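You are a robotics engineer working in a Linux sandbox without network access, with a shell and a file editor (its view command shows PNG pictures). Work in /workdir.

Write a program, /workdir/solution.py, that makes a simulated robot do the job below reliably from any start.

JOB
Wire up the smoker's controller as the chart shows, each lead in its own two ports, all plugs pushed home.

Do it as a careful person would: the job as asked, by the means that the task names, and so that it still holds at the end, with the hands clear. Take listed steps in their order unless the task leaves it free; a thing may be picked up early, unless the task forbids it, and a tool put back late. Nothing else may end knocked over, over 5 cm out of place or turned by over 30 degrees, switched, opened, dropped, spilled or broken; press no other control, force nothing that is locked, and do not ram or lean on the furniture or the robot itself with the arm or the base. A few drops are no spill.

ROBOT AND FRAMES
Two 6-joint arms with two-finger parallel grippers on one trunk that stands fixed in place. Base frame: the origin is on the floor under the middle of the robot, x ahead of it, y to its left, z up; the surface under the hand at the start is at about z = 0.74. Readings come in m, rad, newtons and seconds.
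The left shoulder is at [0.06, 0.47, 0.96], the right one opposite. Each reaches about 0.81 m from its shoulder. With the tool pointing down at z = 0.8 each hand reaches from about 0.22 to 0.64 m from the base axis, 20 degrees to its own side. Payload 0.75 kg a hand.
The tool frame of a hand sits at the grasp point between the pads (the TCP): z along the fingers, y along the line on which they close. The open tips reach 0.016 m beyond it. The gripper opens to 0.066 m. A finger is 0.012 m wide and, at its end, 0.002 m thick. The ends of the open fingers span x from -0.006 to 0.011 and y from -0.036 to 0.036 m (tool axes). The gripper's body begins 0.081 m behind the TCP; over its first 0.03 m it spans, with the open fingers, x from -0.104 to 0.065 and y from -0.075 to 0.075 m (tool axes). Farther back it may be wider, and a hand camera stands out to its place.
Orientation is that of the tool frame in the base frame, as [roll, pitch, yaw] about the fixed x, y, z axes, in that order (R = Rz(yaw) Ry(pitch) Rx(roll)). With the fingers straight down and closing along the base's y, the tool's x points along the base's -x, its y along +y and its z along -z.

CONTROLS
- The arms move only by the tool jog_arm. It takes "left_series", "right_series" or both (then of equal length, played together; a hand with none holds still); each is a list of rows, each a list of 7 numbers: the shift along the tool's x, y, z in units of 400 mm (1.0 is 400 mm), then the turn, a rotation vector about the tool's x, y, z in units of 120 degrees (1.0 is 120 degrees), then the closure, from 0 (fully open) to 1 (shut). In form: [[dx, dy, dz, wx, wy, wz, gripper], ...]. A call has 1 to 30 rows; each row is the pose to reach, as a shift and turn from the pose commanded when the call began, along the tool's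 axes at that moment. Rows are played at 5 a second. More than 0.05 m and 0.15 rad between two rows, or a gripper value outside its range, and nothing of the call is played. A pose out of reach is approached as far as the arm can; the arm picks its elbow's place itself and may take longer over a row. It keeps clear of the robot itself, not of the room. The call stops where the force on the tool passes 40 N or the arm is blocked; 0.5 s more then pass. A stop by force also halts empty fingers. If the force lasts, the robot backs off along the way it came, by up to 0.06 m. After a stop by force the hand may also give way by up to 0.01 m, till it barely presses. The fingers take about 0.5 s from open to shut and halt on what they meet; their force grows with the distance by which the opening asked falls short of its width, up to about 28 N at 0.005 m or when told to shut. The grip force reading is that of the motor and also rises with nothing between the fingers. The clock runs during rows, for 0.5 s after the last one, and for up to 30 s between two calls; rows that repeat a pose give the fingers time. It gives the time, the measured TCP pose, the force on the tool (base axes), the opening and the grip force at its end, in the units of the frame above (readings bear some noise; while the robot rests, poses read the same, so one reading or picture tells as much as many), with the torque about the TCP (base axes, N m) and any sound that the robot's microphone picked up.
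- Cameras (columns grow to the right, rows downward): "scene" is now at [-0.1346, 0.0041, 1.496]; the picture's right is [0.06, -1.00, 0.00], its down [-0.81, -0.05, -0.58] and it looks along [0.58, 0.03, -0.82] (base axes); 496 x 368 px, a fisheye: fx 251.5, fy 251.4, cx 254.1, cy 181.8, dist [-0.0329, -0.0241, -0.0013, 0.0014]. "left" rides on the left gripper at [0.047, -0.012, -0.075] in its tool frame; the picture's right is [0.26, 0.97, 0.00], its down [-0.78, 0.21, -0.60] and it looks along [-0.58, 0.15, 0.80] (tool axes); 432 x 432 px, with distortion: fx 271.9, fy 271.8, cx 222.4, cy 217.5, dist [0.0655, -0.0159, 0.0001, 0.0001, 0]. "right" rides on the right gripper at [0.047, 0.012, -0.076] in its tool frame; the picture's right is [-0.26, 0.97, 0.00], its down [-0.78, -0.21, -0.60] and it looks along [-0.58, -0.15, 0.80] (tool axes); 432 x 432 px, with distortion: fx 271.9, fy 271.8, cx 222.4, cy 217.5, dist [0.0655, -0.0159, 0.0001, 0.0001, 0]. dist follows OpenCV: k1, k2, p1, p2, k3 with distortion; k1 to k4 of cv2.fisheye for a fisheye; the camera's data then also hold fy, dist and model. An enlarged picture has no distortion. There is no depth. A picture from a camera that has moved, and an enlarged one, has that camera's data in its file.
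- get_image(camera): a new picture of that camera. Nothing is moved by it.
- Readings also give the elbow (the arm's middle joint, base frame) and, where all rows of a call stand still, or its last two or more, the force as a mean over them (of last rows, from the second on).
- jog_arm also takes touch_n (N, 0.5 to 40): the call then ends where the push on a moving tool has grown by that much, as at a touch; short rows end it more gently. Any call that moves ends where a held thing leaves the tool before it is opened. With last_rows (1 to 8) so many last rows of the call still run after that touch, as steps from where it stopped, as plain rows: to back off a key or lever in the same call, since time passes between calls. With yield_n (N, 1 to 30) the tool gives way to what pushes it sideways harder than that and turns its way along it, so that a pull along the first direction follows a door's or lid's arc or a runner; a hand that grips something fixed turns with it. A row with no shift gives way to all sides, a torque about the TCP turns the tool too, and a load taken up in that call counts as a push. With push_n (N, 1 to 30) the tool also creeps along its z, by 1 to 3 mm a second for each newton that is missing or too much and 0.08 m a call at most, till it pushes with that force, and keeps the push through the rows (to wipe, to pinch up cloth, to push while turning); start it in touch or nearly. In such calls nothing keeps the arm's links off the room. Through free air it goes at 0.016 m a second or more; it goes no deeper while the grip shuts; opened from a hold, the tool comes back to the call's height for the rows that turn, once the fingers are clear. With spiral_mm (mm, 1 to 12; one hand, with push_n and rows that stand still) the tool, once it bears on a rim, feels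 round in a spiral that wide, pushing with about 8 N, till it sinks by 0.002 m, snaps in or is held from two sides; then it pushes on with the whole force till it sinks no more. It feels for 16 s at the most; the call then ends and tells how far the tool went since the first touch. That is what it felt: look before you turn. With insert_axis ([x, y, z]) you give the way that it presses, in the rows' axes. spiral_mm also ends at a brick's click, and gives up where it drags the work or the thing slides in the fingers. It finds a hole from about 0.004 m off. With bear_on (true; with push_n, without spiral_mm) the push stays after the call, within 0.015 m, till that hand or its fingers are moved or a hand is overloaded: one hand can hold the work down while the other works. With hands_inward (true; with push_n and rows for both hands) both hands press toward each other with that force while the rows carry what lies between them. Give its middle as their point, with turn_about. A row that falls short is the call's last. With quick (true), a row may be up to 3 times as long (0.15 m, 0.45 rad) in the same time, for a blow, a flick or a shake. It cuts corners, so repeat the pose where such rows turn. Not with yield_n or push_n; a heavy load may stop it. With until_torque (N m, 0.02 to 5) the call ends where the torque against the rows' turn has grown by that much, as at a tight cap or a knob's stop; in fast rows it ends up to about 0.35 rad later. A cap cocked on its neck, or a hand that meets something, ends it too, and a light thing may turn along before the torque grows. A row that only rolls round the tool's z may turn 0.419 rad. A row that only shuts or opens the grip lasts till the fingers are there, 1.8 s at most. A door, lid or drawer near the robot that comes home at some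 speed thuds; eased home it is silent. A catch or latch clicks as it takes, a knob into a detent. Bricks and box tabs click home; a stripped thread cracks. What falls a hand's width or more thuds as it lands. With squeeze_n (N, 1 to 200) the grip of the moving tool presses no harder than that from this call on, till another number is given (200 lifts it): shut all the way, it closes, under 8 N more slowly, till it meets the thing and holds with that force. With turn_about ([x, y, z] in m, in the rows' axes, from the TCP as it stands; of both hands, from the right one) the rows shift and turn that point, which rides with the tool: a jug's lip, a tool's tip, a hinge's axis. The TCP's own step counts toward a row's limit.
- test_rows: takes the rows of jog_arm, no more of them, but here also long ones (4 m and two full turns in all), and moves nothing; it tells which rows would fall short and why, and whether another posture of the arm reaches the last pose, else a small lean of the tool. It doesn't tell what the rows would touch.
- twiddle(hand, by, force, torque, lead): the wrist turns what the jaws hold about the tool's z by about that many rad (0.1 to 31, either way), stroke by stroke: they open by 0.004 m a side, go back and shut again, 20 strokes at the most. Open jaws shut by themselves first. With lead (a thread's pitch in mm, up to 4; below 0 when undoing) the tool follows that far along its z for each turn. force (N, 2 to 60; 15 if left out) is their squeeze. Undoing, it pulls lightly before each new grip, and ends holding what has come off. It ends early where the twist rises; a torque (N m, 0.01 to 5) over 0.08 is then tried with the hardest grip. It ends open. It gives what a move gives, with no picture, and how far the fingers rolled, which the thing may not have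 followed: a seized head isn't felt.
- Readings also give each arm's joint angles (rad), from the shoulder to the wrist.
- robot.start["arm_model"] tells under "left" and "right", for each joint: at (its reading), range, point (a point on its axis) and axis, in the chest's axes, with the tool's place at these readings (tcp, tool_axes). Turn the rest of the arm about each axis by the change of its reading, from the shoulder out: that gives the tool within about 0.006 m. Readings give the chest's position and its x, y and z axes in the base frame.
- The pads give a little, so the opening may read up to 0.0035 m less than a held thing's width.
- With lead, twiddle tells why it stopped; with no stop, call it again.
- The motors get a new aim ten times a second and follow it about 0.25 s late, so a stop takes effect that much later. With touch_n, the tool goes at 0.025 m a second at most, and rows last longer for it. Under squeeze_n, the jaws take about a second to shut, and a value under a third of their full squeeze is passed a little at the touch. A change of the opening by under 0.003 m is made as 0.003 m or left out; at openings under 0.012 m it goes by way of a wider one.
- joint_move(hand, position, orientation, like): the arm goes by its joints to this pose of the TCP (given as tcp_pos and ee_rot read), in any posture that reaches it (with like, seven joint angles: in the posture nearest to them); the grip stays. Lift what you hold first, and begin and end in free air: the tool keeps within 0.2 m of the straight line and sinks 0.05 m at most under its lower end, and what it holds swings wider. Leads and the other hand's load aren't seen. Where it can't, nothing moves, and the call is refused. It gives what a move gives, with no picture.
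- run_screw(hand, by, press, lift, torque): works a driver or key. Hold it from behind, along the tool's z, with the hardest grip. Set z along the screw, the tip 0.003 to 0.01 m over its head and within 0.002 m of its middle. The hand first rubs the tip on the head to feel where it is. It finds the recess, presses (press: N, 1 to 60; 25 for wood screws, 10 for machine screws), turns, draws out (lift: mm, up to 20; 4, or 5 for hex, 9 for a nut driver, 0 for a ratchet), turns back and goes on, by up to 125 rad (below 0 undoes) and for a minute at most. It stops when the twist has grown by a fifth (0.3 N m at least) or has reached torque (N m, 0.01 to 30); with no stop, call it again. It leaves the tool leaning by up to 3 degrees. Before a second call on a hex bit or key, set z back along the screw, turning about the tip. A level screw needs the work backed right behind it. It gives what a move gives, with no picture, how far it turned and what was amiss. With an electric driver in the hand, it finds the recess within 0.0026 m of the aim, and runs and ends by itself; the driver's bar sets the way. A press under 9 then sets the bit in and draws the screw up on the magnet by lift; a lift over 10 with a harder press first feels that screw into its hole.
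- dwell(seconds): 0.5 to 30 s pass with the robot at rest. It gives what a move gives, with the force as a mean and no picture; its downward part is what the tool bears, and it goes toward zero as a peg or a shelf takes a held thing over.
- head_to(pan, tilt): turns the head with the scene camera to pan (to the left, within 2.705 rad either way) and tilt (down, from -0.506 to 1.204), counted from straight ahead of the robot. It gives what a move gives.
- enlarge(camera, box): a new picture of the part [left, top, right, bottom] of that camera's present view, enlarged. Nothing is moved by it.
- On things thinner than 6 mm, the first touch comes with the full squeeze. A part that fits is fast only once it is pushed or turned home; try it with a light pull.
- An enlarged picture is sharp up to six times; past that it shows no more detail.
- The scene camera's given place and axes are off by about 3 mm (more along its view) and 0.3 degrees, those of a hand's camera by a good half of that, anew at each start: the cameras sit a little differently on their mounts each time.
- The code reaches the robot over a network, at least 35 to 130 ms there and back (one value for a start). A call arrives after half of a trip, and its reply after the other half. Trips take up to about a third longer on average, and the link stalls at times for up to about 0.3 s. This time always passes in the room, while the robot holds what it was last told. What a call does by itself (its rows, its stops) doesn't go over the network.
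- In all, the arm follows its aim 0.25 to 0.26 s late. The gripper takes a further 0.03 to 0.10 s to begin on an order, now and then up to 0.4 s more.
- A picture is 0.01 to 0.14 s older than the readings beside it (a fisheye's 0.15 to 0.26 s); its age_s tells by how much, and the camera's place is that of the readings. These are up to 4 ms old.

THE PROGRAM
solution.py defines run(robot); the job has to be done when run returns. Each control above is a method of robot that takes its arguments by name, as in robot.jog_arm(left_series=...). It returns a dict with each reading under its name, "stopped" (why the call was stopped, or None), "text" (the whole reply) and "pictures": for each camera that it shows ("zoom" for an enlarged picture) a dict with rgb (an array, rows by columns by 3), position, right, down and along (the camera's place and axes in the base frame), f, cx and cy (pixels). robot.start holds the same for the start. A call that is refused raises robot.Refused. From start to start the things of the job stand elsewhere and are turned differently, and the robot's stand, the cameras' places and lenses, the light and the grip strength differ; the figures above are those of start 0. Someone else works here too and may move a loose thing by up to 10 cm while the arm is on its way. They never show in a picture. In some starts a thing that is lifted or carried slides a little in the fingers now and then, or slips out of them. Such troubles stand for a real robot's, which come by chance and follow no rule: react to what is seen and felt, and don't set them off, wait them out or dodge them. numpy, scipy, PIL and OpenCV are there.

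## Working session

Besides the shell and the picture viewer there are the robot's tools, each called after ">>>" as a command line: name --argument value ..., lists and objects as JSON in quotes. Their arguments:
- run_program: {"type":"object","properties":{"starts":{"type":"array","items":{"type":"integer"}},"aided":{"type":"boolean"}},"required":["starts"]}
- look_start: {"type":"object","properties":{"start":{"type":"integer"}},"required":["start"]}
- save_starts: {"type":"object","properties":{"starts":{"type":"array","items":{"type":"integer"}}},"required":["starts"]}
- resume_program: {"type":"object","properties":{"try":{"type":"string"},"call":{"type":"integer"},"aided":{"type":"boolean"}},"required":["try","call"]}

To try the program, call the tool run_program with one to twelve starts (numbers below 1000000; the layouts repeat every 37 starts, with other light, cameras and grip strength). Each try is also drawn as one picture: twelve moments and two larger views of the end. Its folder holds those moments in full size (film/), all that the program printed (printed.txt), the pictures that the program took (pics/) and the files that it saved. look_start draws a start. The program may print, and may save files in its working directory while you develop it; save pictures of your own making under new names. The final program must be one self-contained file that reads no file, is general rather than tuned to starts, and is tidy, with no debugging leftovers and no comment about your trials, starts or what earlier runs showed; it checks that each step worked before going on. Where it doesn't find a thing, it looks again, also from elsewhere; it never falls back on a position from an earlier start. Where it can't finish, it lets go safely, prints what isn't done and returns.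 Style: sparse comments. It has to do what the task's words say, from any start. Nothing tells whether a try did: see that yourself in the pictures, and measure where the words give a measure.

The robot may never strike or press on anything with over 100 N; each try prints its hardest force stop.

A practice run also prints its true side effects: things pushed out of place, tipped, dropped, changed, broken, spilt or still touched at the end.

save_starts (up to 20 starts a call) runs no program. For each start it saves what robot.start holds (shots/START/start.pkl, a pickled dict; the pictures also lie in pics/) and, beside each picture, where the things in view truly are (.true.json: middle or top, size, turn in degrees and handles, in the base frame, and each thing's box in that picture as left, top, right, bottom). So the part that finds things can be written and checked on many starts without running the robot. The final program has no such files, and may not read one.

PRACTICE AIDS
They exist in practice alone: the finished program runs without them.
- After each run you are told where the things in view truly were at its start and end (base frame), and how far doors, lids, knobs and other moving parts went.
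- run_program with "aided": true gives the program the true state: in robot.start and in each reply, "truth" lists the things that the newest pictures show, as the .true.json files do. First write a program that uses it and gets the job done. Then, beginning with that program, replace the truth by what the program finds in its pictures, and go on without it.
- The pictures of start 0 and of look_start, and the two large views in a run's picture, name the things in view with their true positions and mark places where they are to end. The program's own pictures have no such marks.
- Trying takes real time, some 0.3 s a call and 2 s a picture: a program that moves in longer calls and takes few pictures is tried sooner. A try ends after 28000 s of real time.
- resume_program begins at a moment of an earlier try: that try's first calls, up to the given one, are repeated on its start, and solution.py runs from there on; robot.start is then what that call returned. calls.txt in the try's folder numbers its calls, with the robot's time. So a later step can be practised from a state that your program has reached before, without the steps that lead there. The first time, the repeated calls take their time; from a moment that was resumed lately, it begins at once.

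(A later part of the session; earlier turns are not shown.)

View /workdir/pics/m.png

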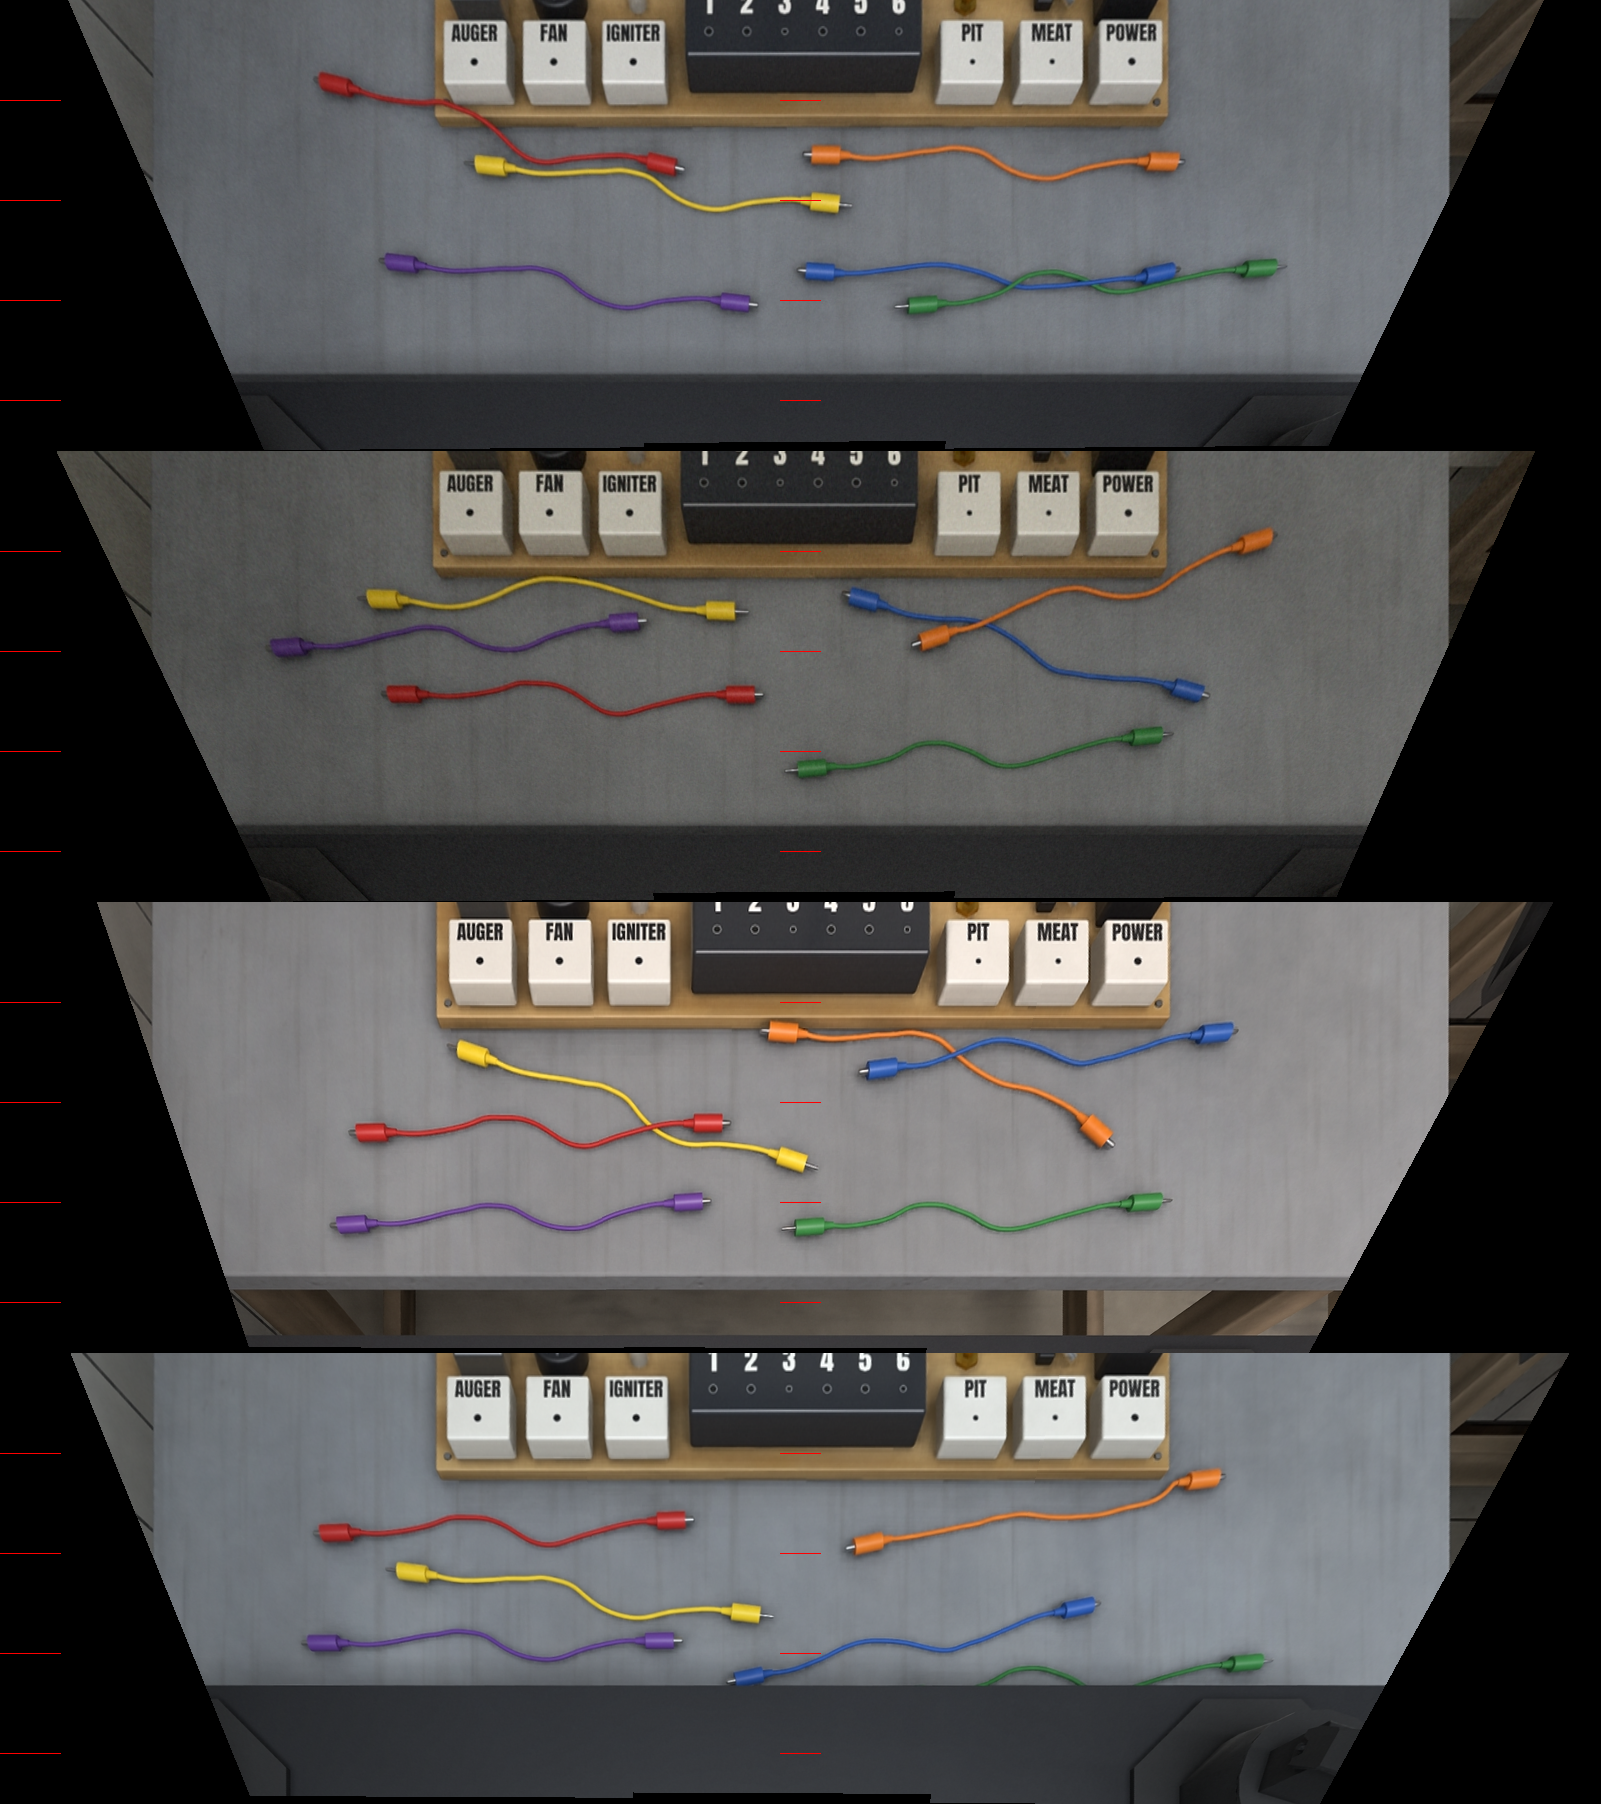

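```bash
cd /workdir; wc -l src/*.py; cat src/08_plan.py
```

```text
  154 src/01_geom.py
   94 src/02_view.py
   85 src/03_board.py
  122 src/04_locate.py
  174 src/05_plugs.py
   62 src/06_chart.py
  197 src/07_arm.py
  306 src/08_plan.py
  642 src/09_job.py
 1836 total

# Keeping clear of things

PINCH = np.array([0.002, 0.0, 0.0105])  # where the plug's axis passes between the pads, in tool axes
CART = np.array([[-1, -1, 0], [0.185, 1, 0.84]])
ARCHES = np.array([[[-0.04, -0.33, 0], [0.1, 0.33, 0.92]], [[-0.2, -0.45, 0], [0.1, 0.45, 0.82]]])
FOLDED = np.array([0, -0.2, 1.8, 0, 0, 0])
FIXED = np.array([[[x0, y0, 0], [x1, y1, top]] for x0, x1, y0, y1, top in BOXES + [
    UNIT, BASE, (0.045, 0.11, 0.125, 0.345, 0.83), (0.045, 0.11, -0.345, -0.125, 0.83),
    (0.052, 0.095, -0.095, -0.05, 0.825), (0.14, 1, -0.5, 0.5, 1.1)]])


def block_points(x0, x1, y0, y1, z0, z1):
    ticks = [np.linspace(a, b, int((b - a) / 0.014) + 2) for a, b in ((x0, x1), (y0, y1), (z0, z1))]
    pts = np.stack(np.meshgrid(*ticks), -1).reshape(-1, 3)
    return pts[((pts == pts.min(0)) | (pts == pts.max(0))).any(1)]


def finger_points(width):
    tips, roots = finger_corners(width).reshape(2, 2, 4, 3).transpose(1, 0, 2, 3)
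    tips, roots = (np.concatenate([a, (a[:, :2] + a[:, 2:]) / 2], 1) for a in (tips, roots))
    return np.concatenate([(tips + (roots - tips) * t).reshape(-1, 3) for t in np.linspace(0, 1.3, 13) ** 1.3 / 1.4])


def palm_points(hand):
    y = -0.012 * SIDE[hand]
    return np.vstack([block_points(-0.025, 0.025, -0.075, 0.075, -0.11, -0.081),
                      block_points(0.034, 0.062, y - 0.016, y + 0.016, -0.11, -0.076),
                      block_points(-0.087, -0.05, -0.022, 0.022, -0.11, -0.081),
                      block_points(-0.104, -0.09, -0.022, 0.022, -0.12, -0.1),
                      block_points(-0.03, 0.03, -0.032, 0.032, -0.22, -0.12)])


PALM = {hand: palm_points(hand) for hand in SIDE}


def gap(pts, blocks):
    blocks = np.reshape(blocks, (-1, 1, 2, 3))
    return norm(np.maximum(np.maximum(blocks[:, :, 0] - pts, pts - blocks[:, :, 1]), 0), axis=2).min()


def gap_to_rod(pts, a, b):
    t = np.clip((pts - a) @ (b - a) / ((b - a) @ (b - a)), 0, 1)
    return norm(pts - a - t[:, None] * (b - a), axis=1).min()


def ramp(value, fine, bad):
    return max(0.0, (value - fine) / (bad - fine)) ** 2


def stations(path):
    return [path[0]] + [a + (b - a) * t for a, b in zip(path, path[1:])
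                        for t in np.linspace(0, 1, int(np.abs(b - a).max() / 0.08) + 2)[1:]]


def leaning(azimuth, tilt, camera_up):
    """A tool that points down and, by the tilt, toward the azimuth."""
    z = heading(azimuth) * np.sin(tilt) - UP * np.cos(tilt)
    x = heading(azimuth) * np.cos(tilt) + UP * np.sin(tilt)
    return frame(z, x if camera_up else -x, np.zeros(3))


def placed(T, point, at):
    """The same turn of the tool, with one of its points at a given place."""
    return pose(T[:3, :3], at - T[:3, :3] @ point)


def grip_pose(plug, tilt, yaw=0.0, flip=1):
    """The fingers lean over the cable and point toward the pin; flipped, the other way round."""
    axis = flip * rz(yaw) @ plug.axis
    down = unit(axis * axis[2] - UP)
    return placed(frame(axis * np.sin(tilt) + down * np.cos(tilt), axis, np.zeros(3)), PINCH, plug.centre - plug.axis * 0.002)


def gripped(colour, tilt, flip=1):
    axis = flip * np.array([np.cos(tilt), 0, np.sin(tilt)])
    return Plug(colour, PINCH + axis * 0.002, axis)


def upright(held, azimuth, face):
    """The tool pose that stands the held plug, pin down, with its face at a given place."""
    R = frame(-UP, heading(azimuth), np.zeros(3)) @ inv(frame(held.axis, UP, np.zeros(3)))
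    return placed(R, held.face, face)


class Room:
    def __init__(self, board):
        self.board, self.seated = board, {}

    def clearance(self, hand, T, width):
        """The gaps of the hand's body and of its fingers to the fixed things and seated plugs."""
        gaps = []
        for pts in (apply(T, PALM[hand]), apply(T, finger_points(width))):
            local = self.board.local(pts)
            plugs = [gap_to_rod(local, PORTS[i], PORTS[i] + UP * (BODY - 0.003)) - RADIUS for i in self.seated]
            gaps.append(min(gap(local, FIXED), gap(pts, CART), *plugs))
        return min(gaps[0], apply(T, PALM[hand])[:, 2].min() - TABLE), gaps[1]

    def margin(self, arm, q, width):
        T = arm.tool(q)
        return min(*self.clearance(arm.hand, T, width), T[2, 3] - TABLE - 0.016)

    def passable(self, arm, path, width, least):
        least = min(least, *(0.8 * self.margin(arm, q, width) for q in (path[0], path[-1])))
        return all(self.margin(arm, q, width) >= least for q in stations(path))

    def exposure(self, arm, path):
        """How far the hand goes within or close by the space where plugged leads arch."""
        poses = [arm.tool(q) for q in stations(path)]
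        hand = np.vstack([PALM[arm.hand], finger_points(arm.width)])[::3]
        near = [sum(ramp(gap(self.board.local(apply(T, hand)), block), 0.06, 0) for block in ARCHES) for T in poses]
        return np.convolve(near, [0.5, 0.5], 'valid') @ norm(np.diff([T[:3, 3] for T in poses], axis=0), axis=1)

    def travel(self, arm, goal, least=0.02):
        """Move by the joints, folding the arm on the way as far as keeps it off things and leads."""
        def folded(q, share):
            return q + (FOLDED - q) * (FOLDED != 0) * share

        def cost(path):
            return np.abs(np.diff(path, axis=0)).max(1).sum() + (30 * self.exposure(arm, path) if self.seated else 0)

        paths = [[arm.q, folded(arm.q, a), folded(goal, b), goal] for a, b in product((0, 0.3, 0.6, 1), repeat=2)]
        for path in sorted(paths, key=cost):
            if self.passable(arm, path, arm.width, least):
                return arm.follow([q for before, q in zip(path, path[1:]) if (q != before).any()])
        raise Trouble(f'the {arm.hand} arm finds no free way')


# Choosing what to do next

TILTS = rad([40, 32, 24])
YAWS = rad([0, 15, -15, 30, -30, 45, -45])
AZIMUTHS = rad(np.arange(-60, 61, 10))
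LAYS = np.pi + rad(np.arange(-70, 71, 10))
SPRING = 0.213  # how far from its port a lead lets its free plug lie
RELEASE = 0.024
NEVER = 50.0

Grip = namedtuple('Grip', 'cost arm plug tilt yaw flip opening')
Move = namedtuple('Move', 'cost grip port azimuth lay')


def cheapest(options):
    return min((option for option in options if option and option.cost < NEVER), key=lambda option: option.cost, default=None)


def price(option):
    return option.cost if option else NEVER


def strain(arm, T):
    q = arm.solve(T, 0.07)
    if q is None or q[2] < 0.6:
        return NEVER
    return ramp(q[2], 1.0, 0.65) + ramp(q[4], 0.42, 0.22) + ramp(np.minimum(q - Q_LOW, Q_HIGH - q).min(), 0.3, 0.1)


class Planner:
    """Weighs the ways to take a plug and to seat it, for the room as it is now."""

    def __init__(self, job):
        self.job, self.room, self.arms, self.ports = job, job.room, list(job.arms.values()), job.board.ports
        self.known = {}

    def crowding(self, arm, T, width, spare=0.0):
        body, fingers = self.room.clearance(arm.hand, T, width)
        if body - spare < 0.004 or fingers < 0.0002:
            return NEVER
        return ramp(body - spare, 0.02, 0.008) + ramp(fingers, 0.006, 0.002)

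    def clutter(self, plug, yaw, opening, reach):
        """How much the other leads lie in the way of the fingertips."""
        pts = np.vstack([pts for colour, pts in self.job.strands.items() if colour != plug.colour] + [np.ones(3) * 9])
        ahead, aside = ((pts - plug.centre) @ rz(bearing(plug.axis) + yaw))[:, :2].T
        off = np.hypot(np.maximum(np.abs(ahead + 0.003) - 0.009, 0), np.maximum(np.abs(aside) - opening / 2 - 0.003, 0))
        return ramp(off.min(), reach, 0)

    def grip(self, arm, plug, tilt, flip=1, foreseen=False, spare=0.004):
        best = Grip(NEVER, arm, plug, tilt, 0.0, flip, 0.0)
        for yaw in YAWS[:5] if foreseen else YAWS:
            T = grip_pose(plug, tilt, yaw, flip)
            base = (yaw / rad(24)) ** 2 + self.job.setbacks(arm, plug, tilt, yaw)
            if base < best.cost:
                base += strain(arm, T) + strain(arm, shifted(T, UP * 0.08))
            if base < best.cost and np.abs(arm.solve(T) - arm.solve(shifted(T, UP * 0.08))).max() > 1:
                continue
            for room, risk in ((0.0095, 0), (0.004, 0.6))[:1 if foreseen else 2]:
                opening = 2 * (RADIUS / np.cos(yaw) + 0.005 * abs(np.tan(yaw)) + room)
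                if base + risk < best.cost:
                    clutter = 2 * self.clutter(plug, yaw, opening, 0.03) if foreseen else 3 * self.clutter(plug, yaw, opening, 0.007)
                    cost = base + risk + clutter + self.crowding(arm, T, opening, spare)
                    best = min(best, Grip(cost, arm, plug, tilt, yaw, flip, opening), key=price)
        return best

    def stance(self, arm, held, port, azimuth):
        T = upright(held, azimuth, self.ports[port])
        cost = strain(arm, T) + strain(arm, shifted(T, [-0.03, 0, 0.05])) + 0.5 * azimuth ** 2
        return cost + self.crowding(arm, T, RELEASE) if cost < NEVER else NEVER

    def stances(self, arm, tilt, port):
        key = arm.hand, tilt, port
            costs = [self.stance(arm, gripped(None, tilt), port, azimuth) for azimuth in AZIMUTHS]
            self.known[key] = np.array(costs) + ramp(tilt, rad(40), rad(24))

    def second(self, plug, port, foreseen=False):
        """The best way to bring the free plug of a lead that has one end in."""
        moves = []
        for arm, tilt in product(self.arms, TILTS):
            costs = self.stances(arm, tilt, port)
            if costs.min() < price(cheapest(moves)):
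                grip = self.grip(arm, plug, tilt, 1, foreseen)
                moves.append(Move(grip.cost + costs.min(), grip, port, AZIMUTHS[costs.argmin()], None))
        return cheapest(moves)

    def laid_out(self, colour, port, lay, reach=SPRING):
        return Plug(colour, (self.ports[port] + heading(lay) * reach) * [1, 1, 0] + UP * LYING, heading(lay))

    def outlook(self, colour, port, other):
        """The cost of the second end, for each direction in which the free plug may be laid."""
        if (colour, port) not in self.known:
            costs = [min(price(self.second(self.laid_out(colour, port, lay), other, True)), 14) for lay in LAYS]
            costs = np.convolve(np.pad(costs, 1, constant_values=14), [0.25, 0.5, 0.25], 'valid')
            self.known[colour, port] = costs + [ramp(abs(lay - np.pi), rad(40), rad(60)) for lay in LAYS]
        return self.known[colour, port]

    def first(self, grip):
        """The best port for this grip, and the way to lay the lead's other end."""
        colour, moves = grip.plug.colour, []
        apart = np.abs(wrap(LAYS[None, :] - AZIMUTHS[:, None] - np.pi))
        draped = np.where(apart < rad(25), NEVER, np.clip((rad(60) - apart) / rad(22), 0, None) ** 2)
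        for port, other in (self.job.wiring[colour], self.job.wiring[colour][::-1]):
            stances = self.stances(grip.arm, grip.tilt, port)
            if grip.cost + stances.min() < NEVER:
                costs = stances[:, None] + draped + self.outlook(colour, port, other) + self.job.refusals(grip.arm, port)
                i, j = np.unravel_index(costs.argmin(), costs.shape)
                moves.append(Move(grip.cost + costs[i, j], grip, port, AZIMUTHS[i], LAYS[j]))
        return cheapest(moves)

    def fresh(self, arm, colour):
        """The cost of a lead that lies well for this arm."""
        return price(cheapest(self.first(Grip(0, arm, gripped(colour, tilt), tilt, 0, 1, 0)) for tilt in TILTS))

    def good_places(self, colour):
        """Ways for a plug of this lead to lie, each with the cost of what is left to do from there."""
        if colour not in self.known:
            places, front, ports = [], self.ports[0, 0], self.job.open_ports(colour)
            if len(ports) == 1:
                port = sum(self.job.wiring[colour]) - ports[0]
                tried = [plug for plug in self.job.shifts if plug.colour == colour]
                for lay, cost in zip(LAYS, self.outlook(colour, port, ports[0])):
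                    plug = self.laid_out(colour, port, lay, SPRING + 0.012 + 0.008 * min(len(tried), 2))
                    places.append((cost + sum(plug.axis @ other.axis > 0.96 for other in tried), plug))
            for taker in self.arms if len(ports) == 2 else ():
                cost = self.fresh(taker, colour)
                for x, y, turn in product((0.11, 0.15, 0.19), np.arange(-0.3, 0.31, 0.05), rad([70, 90, 110, -70, -90, -110])):
                    plug = Plug(colour, [front - x, y, LYING], heading(turn))
                    tail = plug.centre - plug.axis * 0.33
                    if cost < NEVER and abs(tail[0] - front + 0.15) < 0.06 and abs(tail[1]) < 0.45:
                        places.append((cost + strain(taker, grip_pose(plug, TILTS[0])) + 3 * self.clutter(plug, 0, 0.034, 0.025), plug))
            self.known[colour] = sorted(places, key=lambda place: place[0])
        return self.known[colour]

    def resting_place(self, arm, held, flip):
        """Where this arm should lay the held plug; gives the cost and the tool's pose."""
        best = NEVER, None
        for cost, plug in self.good_places(held.colour):
            T = placed(grip_pose(plug, np.arcsin(flip * held.axis[2]), 0, flip), held.centre, plug.centre)
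            if cost < best[0]:
                cost += strain(arm, T) + strain(arm, shifted(T, UP * 0.05))
            if cost < best[0]:
                best = min(best, (cost + self.crowding(arm, T, 0.03, 0.004), T), key=lambda place: place[0])
        return best

    def shift(self, plug):
        """The best way to lay a plug anew, with whatever grip it allows."""
        moves = []
        for arm, tilt, flip in product(self.arms, rad([20, 0, 40, -20, -35]), (1, -1)):
            grip = self.grip(arm, plug, tilt, flip)
            extra = 3 + ramp(tilt, 0, rad(-35)) + 0.3 * (flip < 0)
            if grip.cost + extra < price(cheapest(moves)):
                cost = self.resting_place(arm, gripped(plug.colour, tilt, flip), flip)[0]
                moves.append(Move(grip.cost + extra + cost, grip, None, None, None))
        return cheapest(moves)

    def next_step(self, plugs, ports):
        """The best move with one of these plugs of a lead, whose open ports are given."""
        if len(ports) == 1:
            moves = [self.second(plug, ports[0]) for plug in plugs]
        else:
            moves = [self.first(self.grip(arm, plug, tilt)) for arm, plug, tilt in product(self.arms, plugs, TILTS)]
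        if price(cheapest(moves)) > 3.3:
            moves += [self.shift(plug) for plug in plugs]
        return cheapest(moves)

    def retake(self, port, anew):
        """The best way to take a seated plug, to push it in again or to lay its lead anew."""
        colour, moves = self.room.seated.pop(port), []
        for arm, tilt in product(self.arms, TILTS):
            plug = Plug(colour, self.ports[port] + UP * BODY / 2, -UP)
            costs = self.stances(arm, tilt, port) + [self.job.setbacks(arm, plug, tilt, azimuth) for azimuth in AZIMUTHS]
            grip = Grip(costs.min(), arm, plug, tilt, AZIMUTHS[costs.argmin()], 1, RELEASE)
            moves.append(self.first(grip) if anew else Move(grip.cost, grip, port, grip.yaw, None))
        self.room.seated[port] = colour
        return cheapest(moves)
```

```bash
cd /workdir; sed -n 1,420p src/09_job.py
```

```text
# The job

VIEWS = ((15, 38, True, 0.22), (55, 30, True, 0.2), (-15, 35, True, 0.21), (-40, 8, False, 0.2),
         (-30, 28, False, 0.19), (10, 15, False, 0.19), (-85, 35, True, 0.205))
AHEAD = 0.028  # a plug waits this far in front of its port
APPROACHES = (0.018, 0.0, -0.014)  # and comes down this far in front of it, in turn
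ENTERED, HOME = 0.0062, 0.0009  # the gap under a plug whose pin is in, and under one that is home


class Job:
    def __init__(self, robot):
        self.robot, self.mishaps = robot, (Trouble, robot.Refused, ValueError, cv2.error)
        self.arms = {hand: Arm(robot, hand) for hand in SIDE}
        self.board = self.room = self.wiring = None
        self.loose, self.strands, self.covered, self.urgency = {}, {}, {}, {}
        self.failures, self.shifts, self.trail, self.sighted = [], [], [], {}
        self.doubted, self.seatings, self.heights = set(), [0] * len(PORTS), {}

    def park(self, arm):
        goal = arm.solve(placed(leaning(0, 0, False), np.zeros(3), [0.3, 0.54 * SIDE[arm.hand], 1.04]))
        if np.abs(goal - arm.q).max() > 0.1:
            self.room.travel(arm, goal) if self.room else arm.follow([goal])

    def scene(self, pts=None, pad=0):
        if pts is None:
            view = self.wide = View(self.robot.get_image(camera='scene')['pictures']['scene'])
            self.white = white_point(view.rgb)
        else:
            view = View(self.robot.enlarge(camera='scene', box=self.wide.box(pts, pad))['pictures']['zoom'])
        view.white = self.white
        if self.board:
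            view.T = view.given @ self.board.camera_error
        return view

    def turn_head(self, pan, tilt):
        self.robot.head_to(pan=pan, tilt=tilt)
        self.robot.dwell(seconds=0.5)
        return self.scene()

    def find_board(self):
        for arm in self.arms.values():
            self.park(arm)
        for pan, tilt in ((0, 0.85), (0.15, 0.75), (-0.15, 0.95), (0, 0.65)):
            fit, T = spot_board(self.turn_head(pan, tilt))
            if fit > 0.5:
                try:
                    self.board = Board(T, [self.scene(apply(T, [0.03, y, BOX_TOP]), 44) for y in (0.235, 0, -0.235)])
                except Trouble:
                    continue
                self.wide.T = self.wide.given @ self.board.camera_error
                self.room = Room(self.board)
                return
        raise Trouble('the board was not found')

    def read_wiring(self):
        for pan, tilt in ((0, 0.85), (0, 0.5), (-0.4, 0.65), (0.4, 0.65)):
            self.turn_head(pan, tilt)
            for y in (0, -0.25, 0.25):
                wide = self.scene(apply(self.board.T, [[0.25, y - 0.33, 0.87], [0.25, y + 0.33, 0.87]]))
                rows = stripes(wide, self.board)
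                if len(rows) >= 3:
                    ends = np.array([uv for _, uv in rows])
                    ends += (ends[:, 1:] - ends[:, :1]) * [[-0.25], [0.75]]
                    self.wiring = read_chart(self.scene(wide.eye + wide.rays(ends), 8), self.board)
                if self.wiring:
                    for box, port in self.wiring.values():
                        self.board.pins[port] = self.board.pins[box]
                    return self.turn_head(0, 0.85)
        raise Trouble('the chart could not be read')

    def viewpoint(self, arm, azimuth, tilt, camera_up, distance):
        side = SIDE[arm.hand]
        eye = inv(arm.T) @ arm.camera(arm.q)
        point = apply(eye, unit(arm.lens.sights(arm.lens.size * [0.52, 0.3])) * distance)
        for y in np.arange(0.1, 0.3, 0.02):
            target = apply(self.board.T, [0.02, y * side, BOX_TOP])
            T = placed(leaning(rad(azimuth) * side, rad(tilt), camera_up), point, target)
            q = arm.solve(T, 0.15)
            if q is not None and q[2] > 0.6 and min(self.room.clearance(arm.hand, T, SPAN)) > (0.03 if arm.sightings else 0.05):
                return q
        return None

    def calibrate(self, arm):
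        for spec in VIEWS:
            q = self.viewpoint(arm, *spec)
            if q is None:
                continue
            self.room.travel(arm, q, 0.03 if len(arm.sightings) > 1 else 0.05)
            arm.play([], hold=1)
            view = arm.look()
            if len(arm.sightings) < 2:
                rough_place(view, self.board)
            covariance = locate(view, self.board, (0.02, 0.08), (0.016, 0.006, 0.002), 0.7)
            if covariance is not None:
                arm.learn(view, covariance)
        if len(arm.sightings) < 4:
            raise Trouble(f'the {arm.hand} camera does not find the board')
        say(arm.hand, len(arm.sightings), np.round(np.degrees(arm.fix[:6]), 2), np.round(arm.fix[6:] * 1000, 1))
        self.park(arm)

    def rested(self, view, plug):
        """Raise a plug along the line of sight to whatever it lies on."""
        known = self.sighted.get(plug.colour)
        if known and norm(view.behind(known.centre, LYING) - plug.centre) < 0.012 and known.axis @ plug.axis > 0.8:
            return known
        for block in [UNIT, *BOXES, BASE]:
            centre = view.behind(plug.centre, block[4] + RADIUS)
            if within(self.board.local(centre), block):
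                return Plug(plug.colour, centre, plug.axis, plug.fit - 0.1)
        return plug

    def overview(self):
        front, middle = self.board.T[:2, 3]
        return [self.scene([front - 0.09, middle + y, LYING] + STAR * [0.18, 0.21, 0], 2) for y in (0.4, 0, -0.4)]

    def survey(self, views):
        """Find the loose plugs and the cables on the table."""
        cells = grid(0.17, self.board.T[0, 3] + 0.13, -0.85, 0.85, 0.001, LYING)
        local = self.board.local(cells)
        img = mosaic(views, cells)[0] / views[0].white
        img[within(local, (0.075, 1, -0.39, 0.39))] = 0
        masks = {colour: lead_mask(img, colour) for colour in COLOURS}
        for colour, mask in masks.items():
            standing = [views[0].behind(self.board.ports[i] + UP * BODY / 2, LYING) for i in self.wiring[colour] if i in self.room.seated]
            self.loose[colour] = [self.rested(views[0], p) for p in spot_plugs(mask, cells, colour)
                                  if all(norm(p.centre - s) > 0.025 for s in standing)][:3]
            self.strands[colour] = cells[(mask > 0.5) & ~within(local, (-0.03, 1, -0.36, 0.36))][::3]
            self.covered[colour] = crossings_under(masks, colour)
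        say('survey', *[f'{c[:3]}{self.covered[c]}:' + ','.join(f'{p.centre[0]:.3f}/{p.centre[1]:.3f}/{np.degrees(bearing(p.axis)):.0f}/{p.fit:.2f}' for p in self.loose[c]) for c in COLOURS if self.loose[c]])

    def search(self):
        """Look over the table with the hands' cameras till a move is found."""
        for arm in self.arms.values():
            for x, y in product((-0.2, -0.05), (0.55, 0.3, 0.05)):
                point = apply(arm.mount, [0, 0, 0.3])
                target = [self.board.T[0, 3] + x, y * SIDE[arm.hand], TABLE]
                poses = [arm.solve(placed(leaning(rad(azimuth) * SIDE[arm.hand], rad(tilt), False), point, target), 0.1)
                         for tilt in (-30, -15, 0) for azimuth in (0, -40, 40)]
                if free := [q for q in poses if q is not None and self.room.margin(arm, q, SPAN) > 0.04]:
                    self.room.travel(arm, free[0])
                    self.survey([arm.look()])
                    if move := self.choose(False):
                        self.park(arm)
                        return move
            self.park(arm)
        return None

    def sight(self, arm, plug, spread):
        """The plug as the hand's camera sees it, if it still is within the spread of where it was."""
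        view = arm.look(plug.centre + spread * STAR, 6)
        found, pin = [], self.board.pins[self.wiring[plug.colour][0]]
        for z in np.unique(np.maximum(plug.centre[2] + np.array([-0.02, 0, 0.02, 0.04]), min(plug.centre[2], LYING))):
            middle = view.behind(plug.centre, z)
            cells = grid(-spread, spread, -spread, spread, 0.001, 0) + middle
            img = view.sample(cells, blur(view.rgb, 0.0004 * view.f / norm(middle - view.eye)))[0] / view.white
            found += spot_plugs(lead_mask(img, plug.colour), cells, plug.colour)
        fits = [] if plug.fit < 1 else [fit_plug(view, plug, lambda p: resting(p, pin))]
        if found:
            guess = max(found, key=lambda p: p.fit - 3 * norm((p.centre - plug.centre)[:2]) + 0.1 * p.axis @ plug.axis)
            propped = Plug(plug.colour, view.behind(guess.centre, guess.centre[2] + 0.006), guess.axis - UP * 0.4)
            fits += [fit_plug(view, start, lambda p: resting(p, pin)) for start in (guess, propped)]
        seen = max(fits, key=lambda p: p.fit - 0.08 * abs(p.axis[2]) + 0.1 * p.axis @ plug.axis, default=None)
        if seen is None or seen.fit < 0.4:
            raise Trouble(f'the {plug.colour} plug is not in plain view where it was')
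        say(' sight', len(found), seen.fit, seen.centre, seen.axis)
        return Plug(plug.colour, seen.centre, seen.axis, 1.0)

    def in_hand(self, arm, held):
        """The held plug, in tool axes, as the hand's camera sees it now."""
        if arm.width < 0.004:
            raise Trouble(f'the {held.colour} plug has slipped out')
        view = arm.look(held.moved(arm.T).rims(), 26)
        tool, fits = arm.tool(view.q), []

        def fitted(centre, axis):
            def pinched(p):
                p = p.moved(inv(tool))
                return np.r_[(p.centre - held.centre) / 0.006, (p.axis - axis) / [0.2, 0.05, 0.2]]

            return fit_plug(view, Plug(held.colour, centre, axis).moved(tool), pinched, among_leads=False).moved(inv(tool))

        def likely(p):
            return p.fit - 0.6 * norm(p.axis - held.axis) - 12 * norm(p.centre - held.centre)

        for slide, turn in ((0, 0), (0.005, 0), (-0.005, 0), (0, 0.3), (0, -0.3), (0.01, 0), (-0.01, 0)):
            fits.append(fitted(held.centre + held.axis * slide, ry(turn) @ held.axis))
            if fits[-1].fit > 0.55 and norm(fits[-1].centre - held.centre - held.axis * slide) < 0.002:
                break
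        seen = max(fits, key=likely)
        # a lean toward the camera has nearly the outline of the same lean away from it
        line = unit((seen.centre - apply(inv(tool), view.eye)) * [1, 0, 1])
        seen = max(seen, fitted(seen.centre, seen.axis - 2 * line * (seen.axis @ line)), key=likely)
        say(' in hand', len(fits), seen.fit, seen.centre * 1000, np.degrees(np.arcsin(seen.axis[1:])), arm.width)
        if seen.fit < 0.25:
            raise Trouble(f'the {held.colour} plug is not seen in the fingers')
        return seen

    def carry(self, arm, path, step=0.03):
        self.trail += [arm.q] + list(path[:-1])
        arm.follow(path, step)

    def grasp(self, grip):
        arm, plug, planner = grip.arm, grip.plug, Planner(self)
        self.room.travel(arm, arm.reach(shifted(grip_pose(plug, grip.tilt, grip.yaw, grip.flip), UP * 0.08)))
        arm.fingers(0.04)
        for spread, height in ((0.06, 0.03), (0.036, 0.011), (0.03, 0)):
            self.sighted.pop(plug.colour, None)
            plug = self.sighted[plug.colour] = self.sight(arm, plug, spread)
            if height > 0.02:
                planned, grip = grip, planner.grip(arm, plug, grip.tilt, grip.flip, spare=0.001)
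                if grip.cost > planned.cost + 4:
                    raise Trouble(f'the {plug.colour} plug lies otherwise than it seemed')
                arm.closure = 1 - grip.opening / SPAN
            goal = grip_pose(plug, grip.tilt, grip.yaw, grip.flip)
            if planner.crowding(arm, shifted(goal, UP * 0.002), grip.opening - 0.003, -0.002) >= NEVER:
                raise Trouble(f'the {plug.colour} plug has moved')
            if not height:
                arm.settle(shifted(goal, UP * 0.01), 0.002, 2)
            arm.line(shifted(goal, UP * height), 0.02 if height else 0.005)
        arm.settle(goal, 0.0015, 1)
        say(' down', np.degrees([grip.tilt, grip.yaw]), grip.opening, twist(goal, arm.T)[:3] * 1000, arm.reply[arm.hand + '_force'])
        del self.sighted[plug.colour]
        self.pinch(arm, plug.colour, grip.opening)
        self.carry(arm, arm.slide([np.clip(self.board.T[0, 3] - 0.15 - plug.centre[0], -0.015, 0.015), 0, 0.05]), 0.02)
        return self.in_hand(arm, gripped(plug.colour, grip.tilt, grip.flip))

    def pinch(self, arm, colour, opening):
        arm.fingers(0, 4)
        if not 0.0115 < arm.width < 0.0149:
            arm.fingers(opening)
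            raise Trouble(f'the fingers did not shut on the {colour} plug alone')

    def unplug(self, grip):
        """Take a seated plug and draw it out."""
        arm, azimuth, held = grip.arm, grip.yaw, gripped(grip.plug.colour, grip.tilt)
        port = int(norm(self.board.ports - grip.plug.face, axis=1).argmin())
        plug, T = grip.plug, upright(held, azimuth, grip.plug.face)
        self.room.travel(arm, arm.reach(shifted(T, -T[:3, 2] * 0.06)), 0.012)
        arm.fingers(RELEASE + 0.004)
        for back in (0.035, 0.018, 0):
            plug = self.standing(arm, plug, grip.plug.face - UP * 0.001)
            goal = shifted(upright(held, azimuth, plug.face), -T[:3, 2] * back)
            arm.line(goal, 0.01)
        arm.settle(goal, 0.0015, 1)
        self.pinch(arm, plug.colour, RELEASE)
        self.doubted.add(port)
        start = arm.T
        for force in (8, 11, 14, 17, 20, 24):
            with suppress(Trouble):  # the jerk as it comes out may end the call
                arm.press(shifted(start, UP * (max(arm.T[2, 3] - start[2, 3], 0) + 0.002)), held.centre, UP * force)
            say(' pull', force, twist(start, arm.T)[:3] * 1000, arm.reply[arm.hand + '_force'], arm.width, arm.heard)
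            if 'pop' in arm.heard or arm.T[2, 3] > start[2, 3] + 0.009:
                break
        else:
            arm.relax()
            raise Trouble(f'the {plug.colour} plug does not come out')
        del self.room.seated[port]
        self.doubted.discard(port)
        arm.line(shifted(start, UP * 0.03), free=False)
        arm.line(shifted(start, [-AHEAD, 0, 0.042]))
        self.trail = [arm.slide([-0.05, 0, -0.035])[-1], arm.slide([-0.05, 0, 0])[-1]]
        return self.in_hand(arm, held)

    def standing(self, arm, plug, mouth):
        """A seated plug as the hand's camera sees it; its mirror image in the lid is ruled out by the mouth's height."""
        view = arm.look(plug.rims(), 30)

        def erect(p):
            return np.r_[(p.centre - plug.centre) / 0.008, p.axis[:2] / 0.03, max(mouth[2] - 0.0007 - p.face[2], 0) / 0.0001]

        middle, aside = mouth + UP * BODY / 2, view.T[:3, 0] * 0.005
        starts = [plug.centre, middle, middle + UP * 0.004, middle + UP * 0.009, middle + aside, middle - aside]
        seen = max((fit_plug(view, Plug(plug.colour, start, -UP), erect) for start in starts), key=lambda p: p.fit)
        say(' stands', seen.fit, (seen.face - mouth) * 1000)
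        if seen.fit < 0.3:
            raise Trouble(f'the {plug.colour} plug is not seen in its port')
        return seen

    def hover(self, arm, held, port, azimuth):
        """The joints that hold the plug in front of its port, at the azimuth that suits the actual grip."""
        planner = Planner(self)
        cost, azimuth = min((planner.stance(arm, held, port, az) + 6 * (az - azimuth) ** 2, az) for az in AZIMUTHS)
        if cost >= NEVER:
            raise Trouble(f'the {held.colour} plug sits badly in the fingers')
        return arm.reach(upright(held, azimuth, self.board.ports[port] + [-AHEAD, 0, 0.042])), azimuth

    def hoist(self, arm, held):
        """Where to raise a plug so that its lead leaves the table."""
        plug = held.moved(arm.T)
        top = plug.centre - plug.axis * 0.05
        return np.array([np.clip(top[0], 0.3, self.board.T[0, 3] - 0.12), top[1], TABLE + 0.34])

    def lay_over(self, arm, held, port, azimuth, lay):
        """Lift the lead clear, then lower it so that its free plug comes to lie out from the port."""
        goal, azimuth = self.hover(arm, held, port, azimuth)
        base, out = self.board.ports[port] * [1, 1, 0] + UP * TABLE, heading(lay)
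        standing = upright(held, azimuth, np.zeros(3))
        side = np.sign(standing[:3, 1] @ out)

        def raised(toward, lean, swing, reach):
            turned = pose(rotm(np.cross(UP, toward) * rad(lean)) @ rz(rad(swing)), np.zeros(3)) @ standing
            return arm.solve(placed(turned, held.centre, base + out * reach + UP * 0.32))

        def hangs_free(path):
            down = np.array([-arm.tool(q)[2, :3] for q in path])
            behind, aside = down @ np.cross(held.axis, [0, -1, 0]), down[:, 1] * side
            return not np.any((behind > 0.12) & (aside < 0.3 * behind))

        for reach, swing, via, lean in product((0.17, 0.13, 0.09), (0, 20, -20, 40, -40), (None, 45, 0), (30, 20, 45)):
            high = first = raised(out, lean, swing, reach)
            if via is not None:
                first = raised(unit(heading(azimuth) + standing[:3, 1] * side * np.tan(rad(via))), lean, swing, reach)
            if high is None or first is None:
                continue
            path = arm.sweep(arm.q, held.centre, [(self.hoist(arm, held), 0.5)], first)
            path += [] if via is None else arm.sweep(first, held.centre, [], high)
            descent = arm.sweep(high, held.centre, [(base + out * 0.9 * reach + UP * 0.24, 0.1), (base + out * 0.55 * reach + UP * 0.16, 0.7)], goal)
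            if hangs_free(path + descent) and self.room.passable(arm, [arm.q] + path + descent, arm.width, 0.008):
                say(' lay', via, lean, swing, reach, len(path), len(descent))
                self.carry(arm, path)
                self.carry(arm, descent, 0.018)
                return azimuth
        raise Trouble(f'no way was found to carry the {held.colour} lead')

    def in_front(self, point):
        return apply(self.board.T, np.minimum(self.board.local(point), [-0.1, 9, 9]))

    def bring_over(self, arm, held, port, azimuth):
        """Carry a plug whose other end is in, within the length of its lead."""
        goal, azimuth = self.hover(arm, held, port, azimuth)
        anchor = self.board.ports[sum(self.wiring[held.colour]) - port] + UP * BODY / 2
        longest = max(norm(held.moved(arm.tool(goal)).centre - anchor), 0.25)

        def tethered(point):
            return anchor + (point - anchor) * min(1, longest / norm(point - anchor))

        here = held.moved(arm.T).centre
        near = tethered(self.board.ports[port] + UP * 0.06 - heading(azimuth / 2) * 0.07)
        for height, share in ((0.13, 0.5), (0.16, 0.5), (0.13, 0.2), (0.16, 0.85), (0.2, 0.3), (0.2, 0.7)):
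            turning = tethered(self.in_front((0.8 * here + 0.2 * near) * [1, 1, 0] + UP * (TABLE + height)))
            path = arm.sweep(arm.q, held.centre, [(turning, share), (near, 1)], goal)
            if (max(norm(held.moved(arm.tool(q)).centre - anchor) for q in path) < longest + 0.008
                    and self.room.passable(arm, [arm.q] + path, arm.width, 0.008)):
                say(' bring', height, share, len(path))
                self.carry(arm, path, 0.022)
                return azimuth
        raise Trouble(f'no way was found to carry the {held.colour} plug')

    def set_down(self, arm, held, flip):
        """Lay a plug where it can be taken well; a loose lead is lifted clear on the way."""
        cost, T = Planner(self).resting_place(arm, held, flip)
        if cost >= NEVER:
            raise Trouble(f'no place was found for the {held.colour} plug')
        plug, here = held.moved(T), held.moved(arm.T).centre
        if len(self.open_ports(held.colour)) == 2:
            routes = [[(self.hoist(arm, held), 0.6), (plug.centre - plug.axis * 0.17 + UP * 0.32, 1),
                       (plug.centre - plug.axis * 0.07 + UP * 0.16, 1)]]
        else:
            middle = self.in_front((here + plug.centre) * [0.5, 0.5, 0] + UP * max(here[2], LYING + 0.05))
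            routes = [[(middle + UP * lift, share)] for lift in (0, 0.04, 0.08) for share in (0.5, 0.1, 0.9)]
        for route in routes:
            path = arm.sweep(arm.q, held.centre, route, arm.reach(shifted(T, UP * 0.04)))
            if self.room.passable(arm, [arm.q] + path, arm.width, 0.008):
                say(' set down', cost, plug.centre, plug.axis)
                self.carry(arm, path, 0.022)
                arm.line(shifted(T, UP * 0.001), 0.01)
                arm.fingers(0.03)
                return self.shifts.append(plug)
        raise Trouble(f'no way was found to move the {held.colour} plug')

    def see_mouth(self, arm, port, mouth, reach):
        """The port's place as this arm, in its present posture, has to aim at it, and the weight of that sighting."""
        view = arm.look(mouth + (reach + 0.006) * STAR, 12)
        radius = (0.00259 if self.board.pins[port] > 0.012 else 0.0036) * (0.986 if port >= 6 else 1.015)
        fit, seen = find_ring(view, mouth, radius, port >= 6, reach)
        say(' ring', fit, (seen - self.board.ports[port]) * 1000)
        return [(seen, fit ** 8)] if fit > 0.55 and norm(seen - mouth) < 1.5 * reach else []

    def push(self, arm, held, azimuth, mouth, forces):
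        """Push ever harder while the pin sinks; tells whether the plug snapped home."""
        heard, spot, pin = '', mouth, self.board.pins[self.wiring[held.colour][0]]
        face = held.moved(arm.T).face - mouth
        for force in forces:
            arm.press(upright(held, azimuth, spot + UP * max(face[2] - 0.002, 0)), held.centre, -UP * force)
            heard += arm.heard
            before, face = face, held.moved(arm.T).face - mouth
            say('  push', force, face * 1000, arm.reply[arm.hand + '_force'], arm.heard)
            entering = face[2] < (pin - 0.001 if force < 8 else max(ENTERED, before[2] - 0.0012))
            if 'snap' in heard or not entering or face[2] < -0.003 or norm(face[:2]) > 0.004:
                break
            spot = mouth + face * [1, 1, 0]
        arm.relax()
        return 'snap' in heard + arm.heard

    def enter(self, arm, held, port, azimuth):
        """Come in low, under other leads, and dab the pin on the likeliest spots till it goes in."""
        pin, mouth, seen, stalled = self.board.pins[port], self.board.ports[port], [], False

        def look(reach):
            seen.extend(self.see_mouth(arm, port, mouth, reach))
            return np.average([place for place, _ in seen[-3:]], 0, [weight for _, weight in seen[-3:]]) if seen else mouth

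        def tip():
            plug = held.moved(arm.T)
            return plug.face + plug.axis * pin - mouth

        def entered():
            return tip()[2] < ENTERED - pin and norm(tip()[:2]) < 0.006

        for aside in (0, 0.015, -0.015):
            if not seen:
                arm.settle(upright(held, azimuth, mouth + [-AHEAD, aside, 0.042]), 0.01, 1)
                mouth = look(0.012)
        ahead = APPROACHES[self.seatings[port] % len(APPROACHES)]
        arm.follow([arm.reach(upright(held, azimuth, mouth + [-ahead, 0, z])) for z in (0.042, pin + 0.007)], 0.02)
        spots = grid(-0.005, 0.005, -0.005, 0.005, 0.0005, 0)
        odds = 1 / (1 + (norm(spots, axis=2) / 0.0015) ** 2) ** 2
        for dab in range(14):
            aim = spots.reshape(-1, 3)[blur(odds, 2).argmax()]
```

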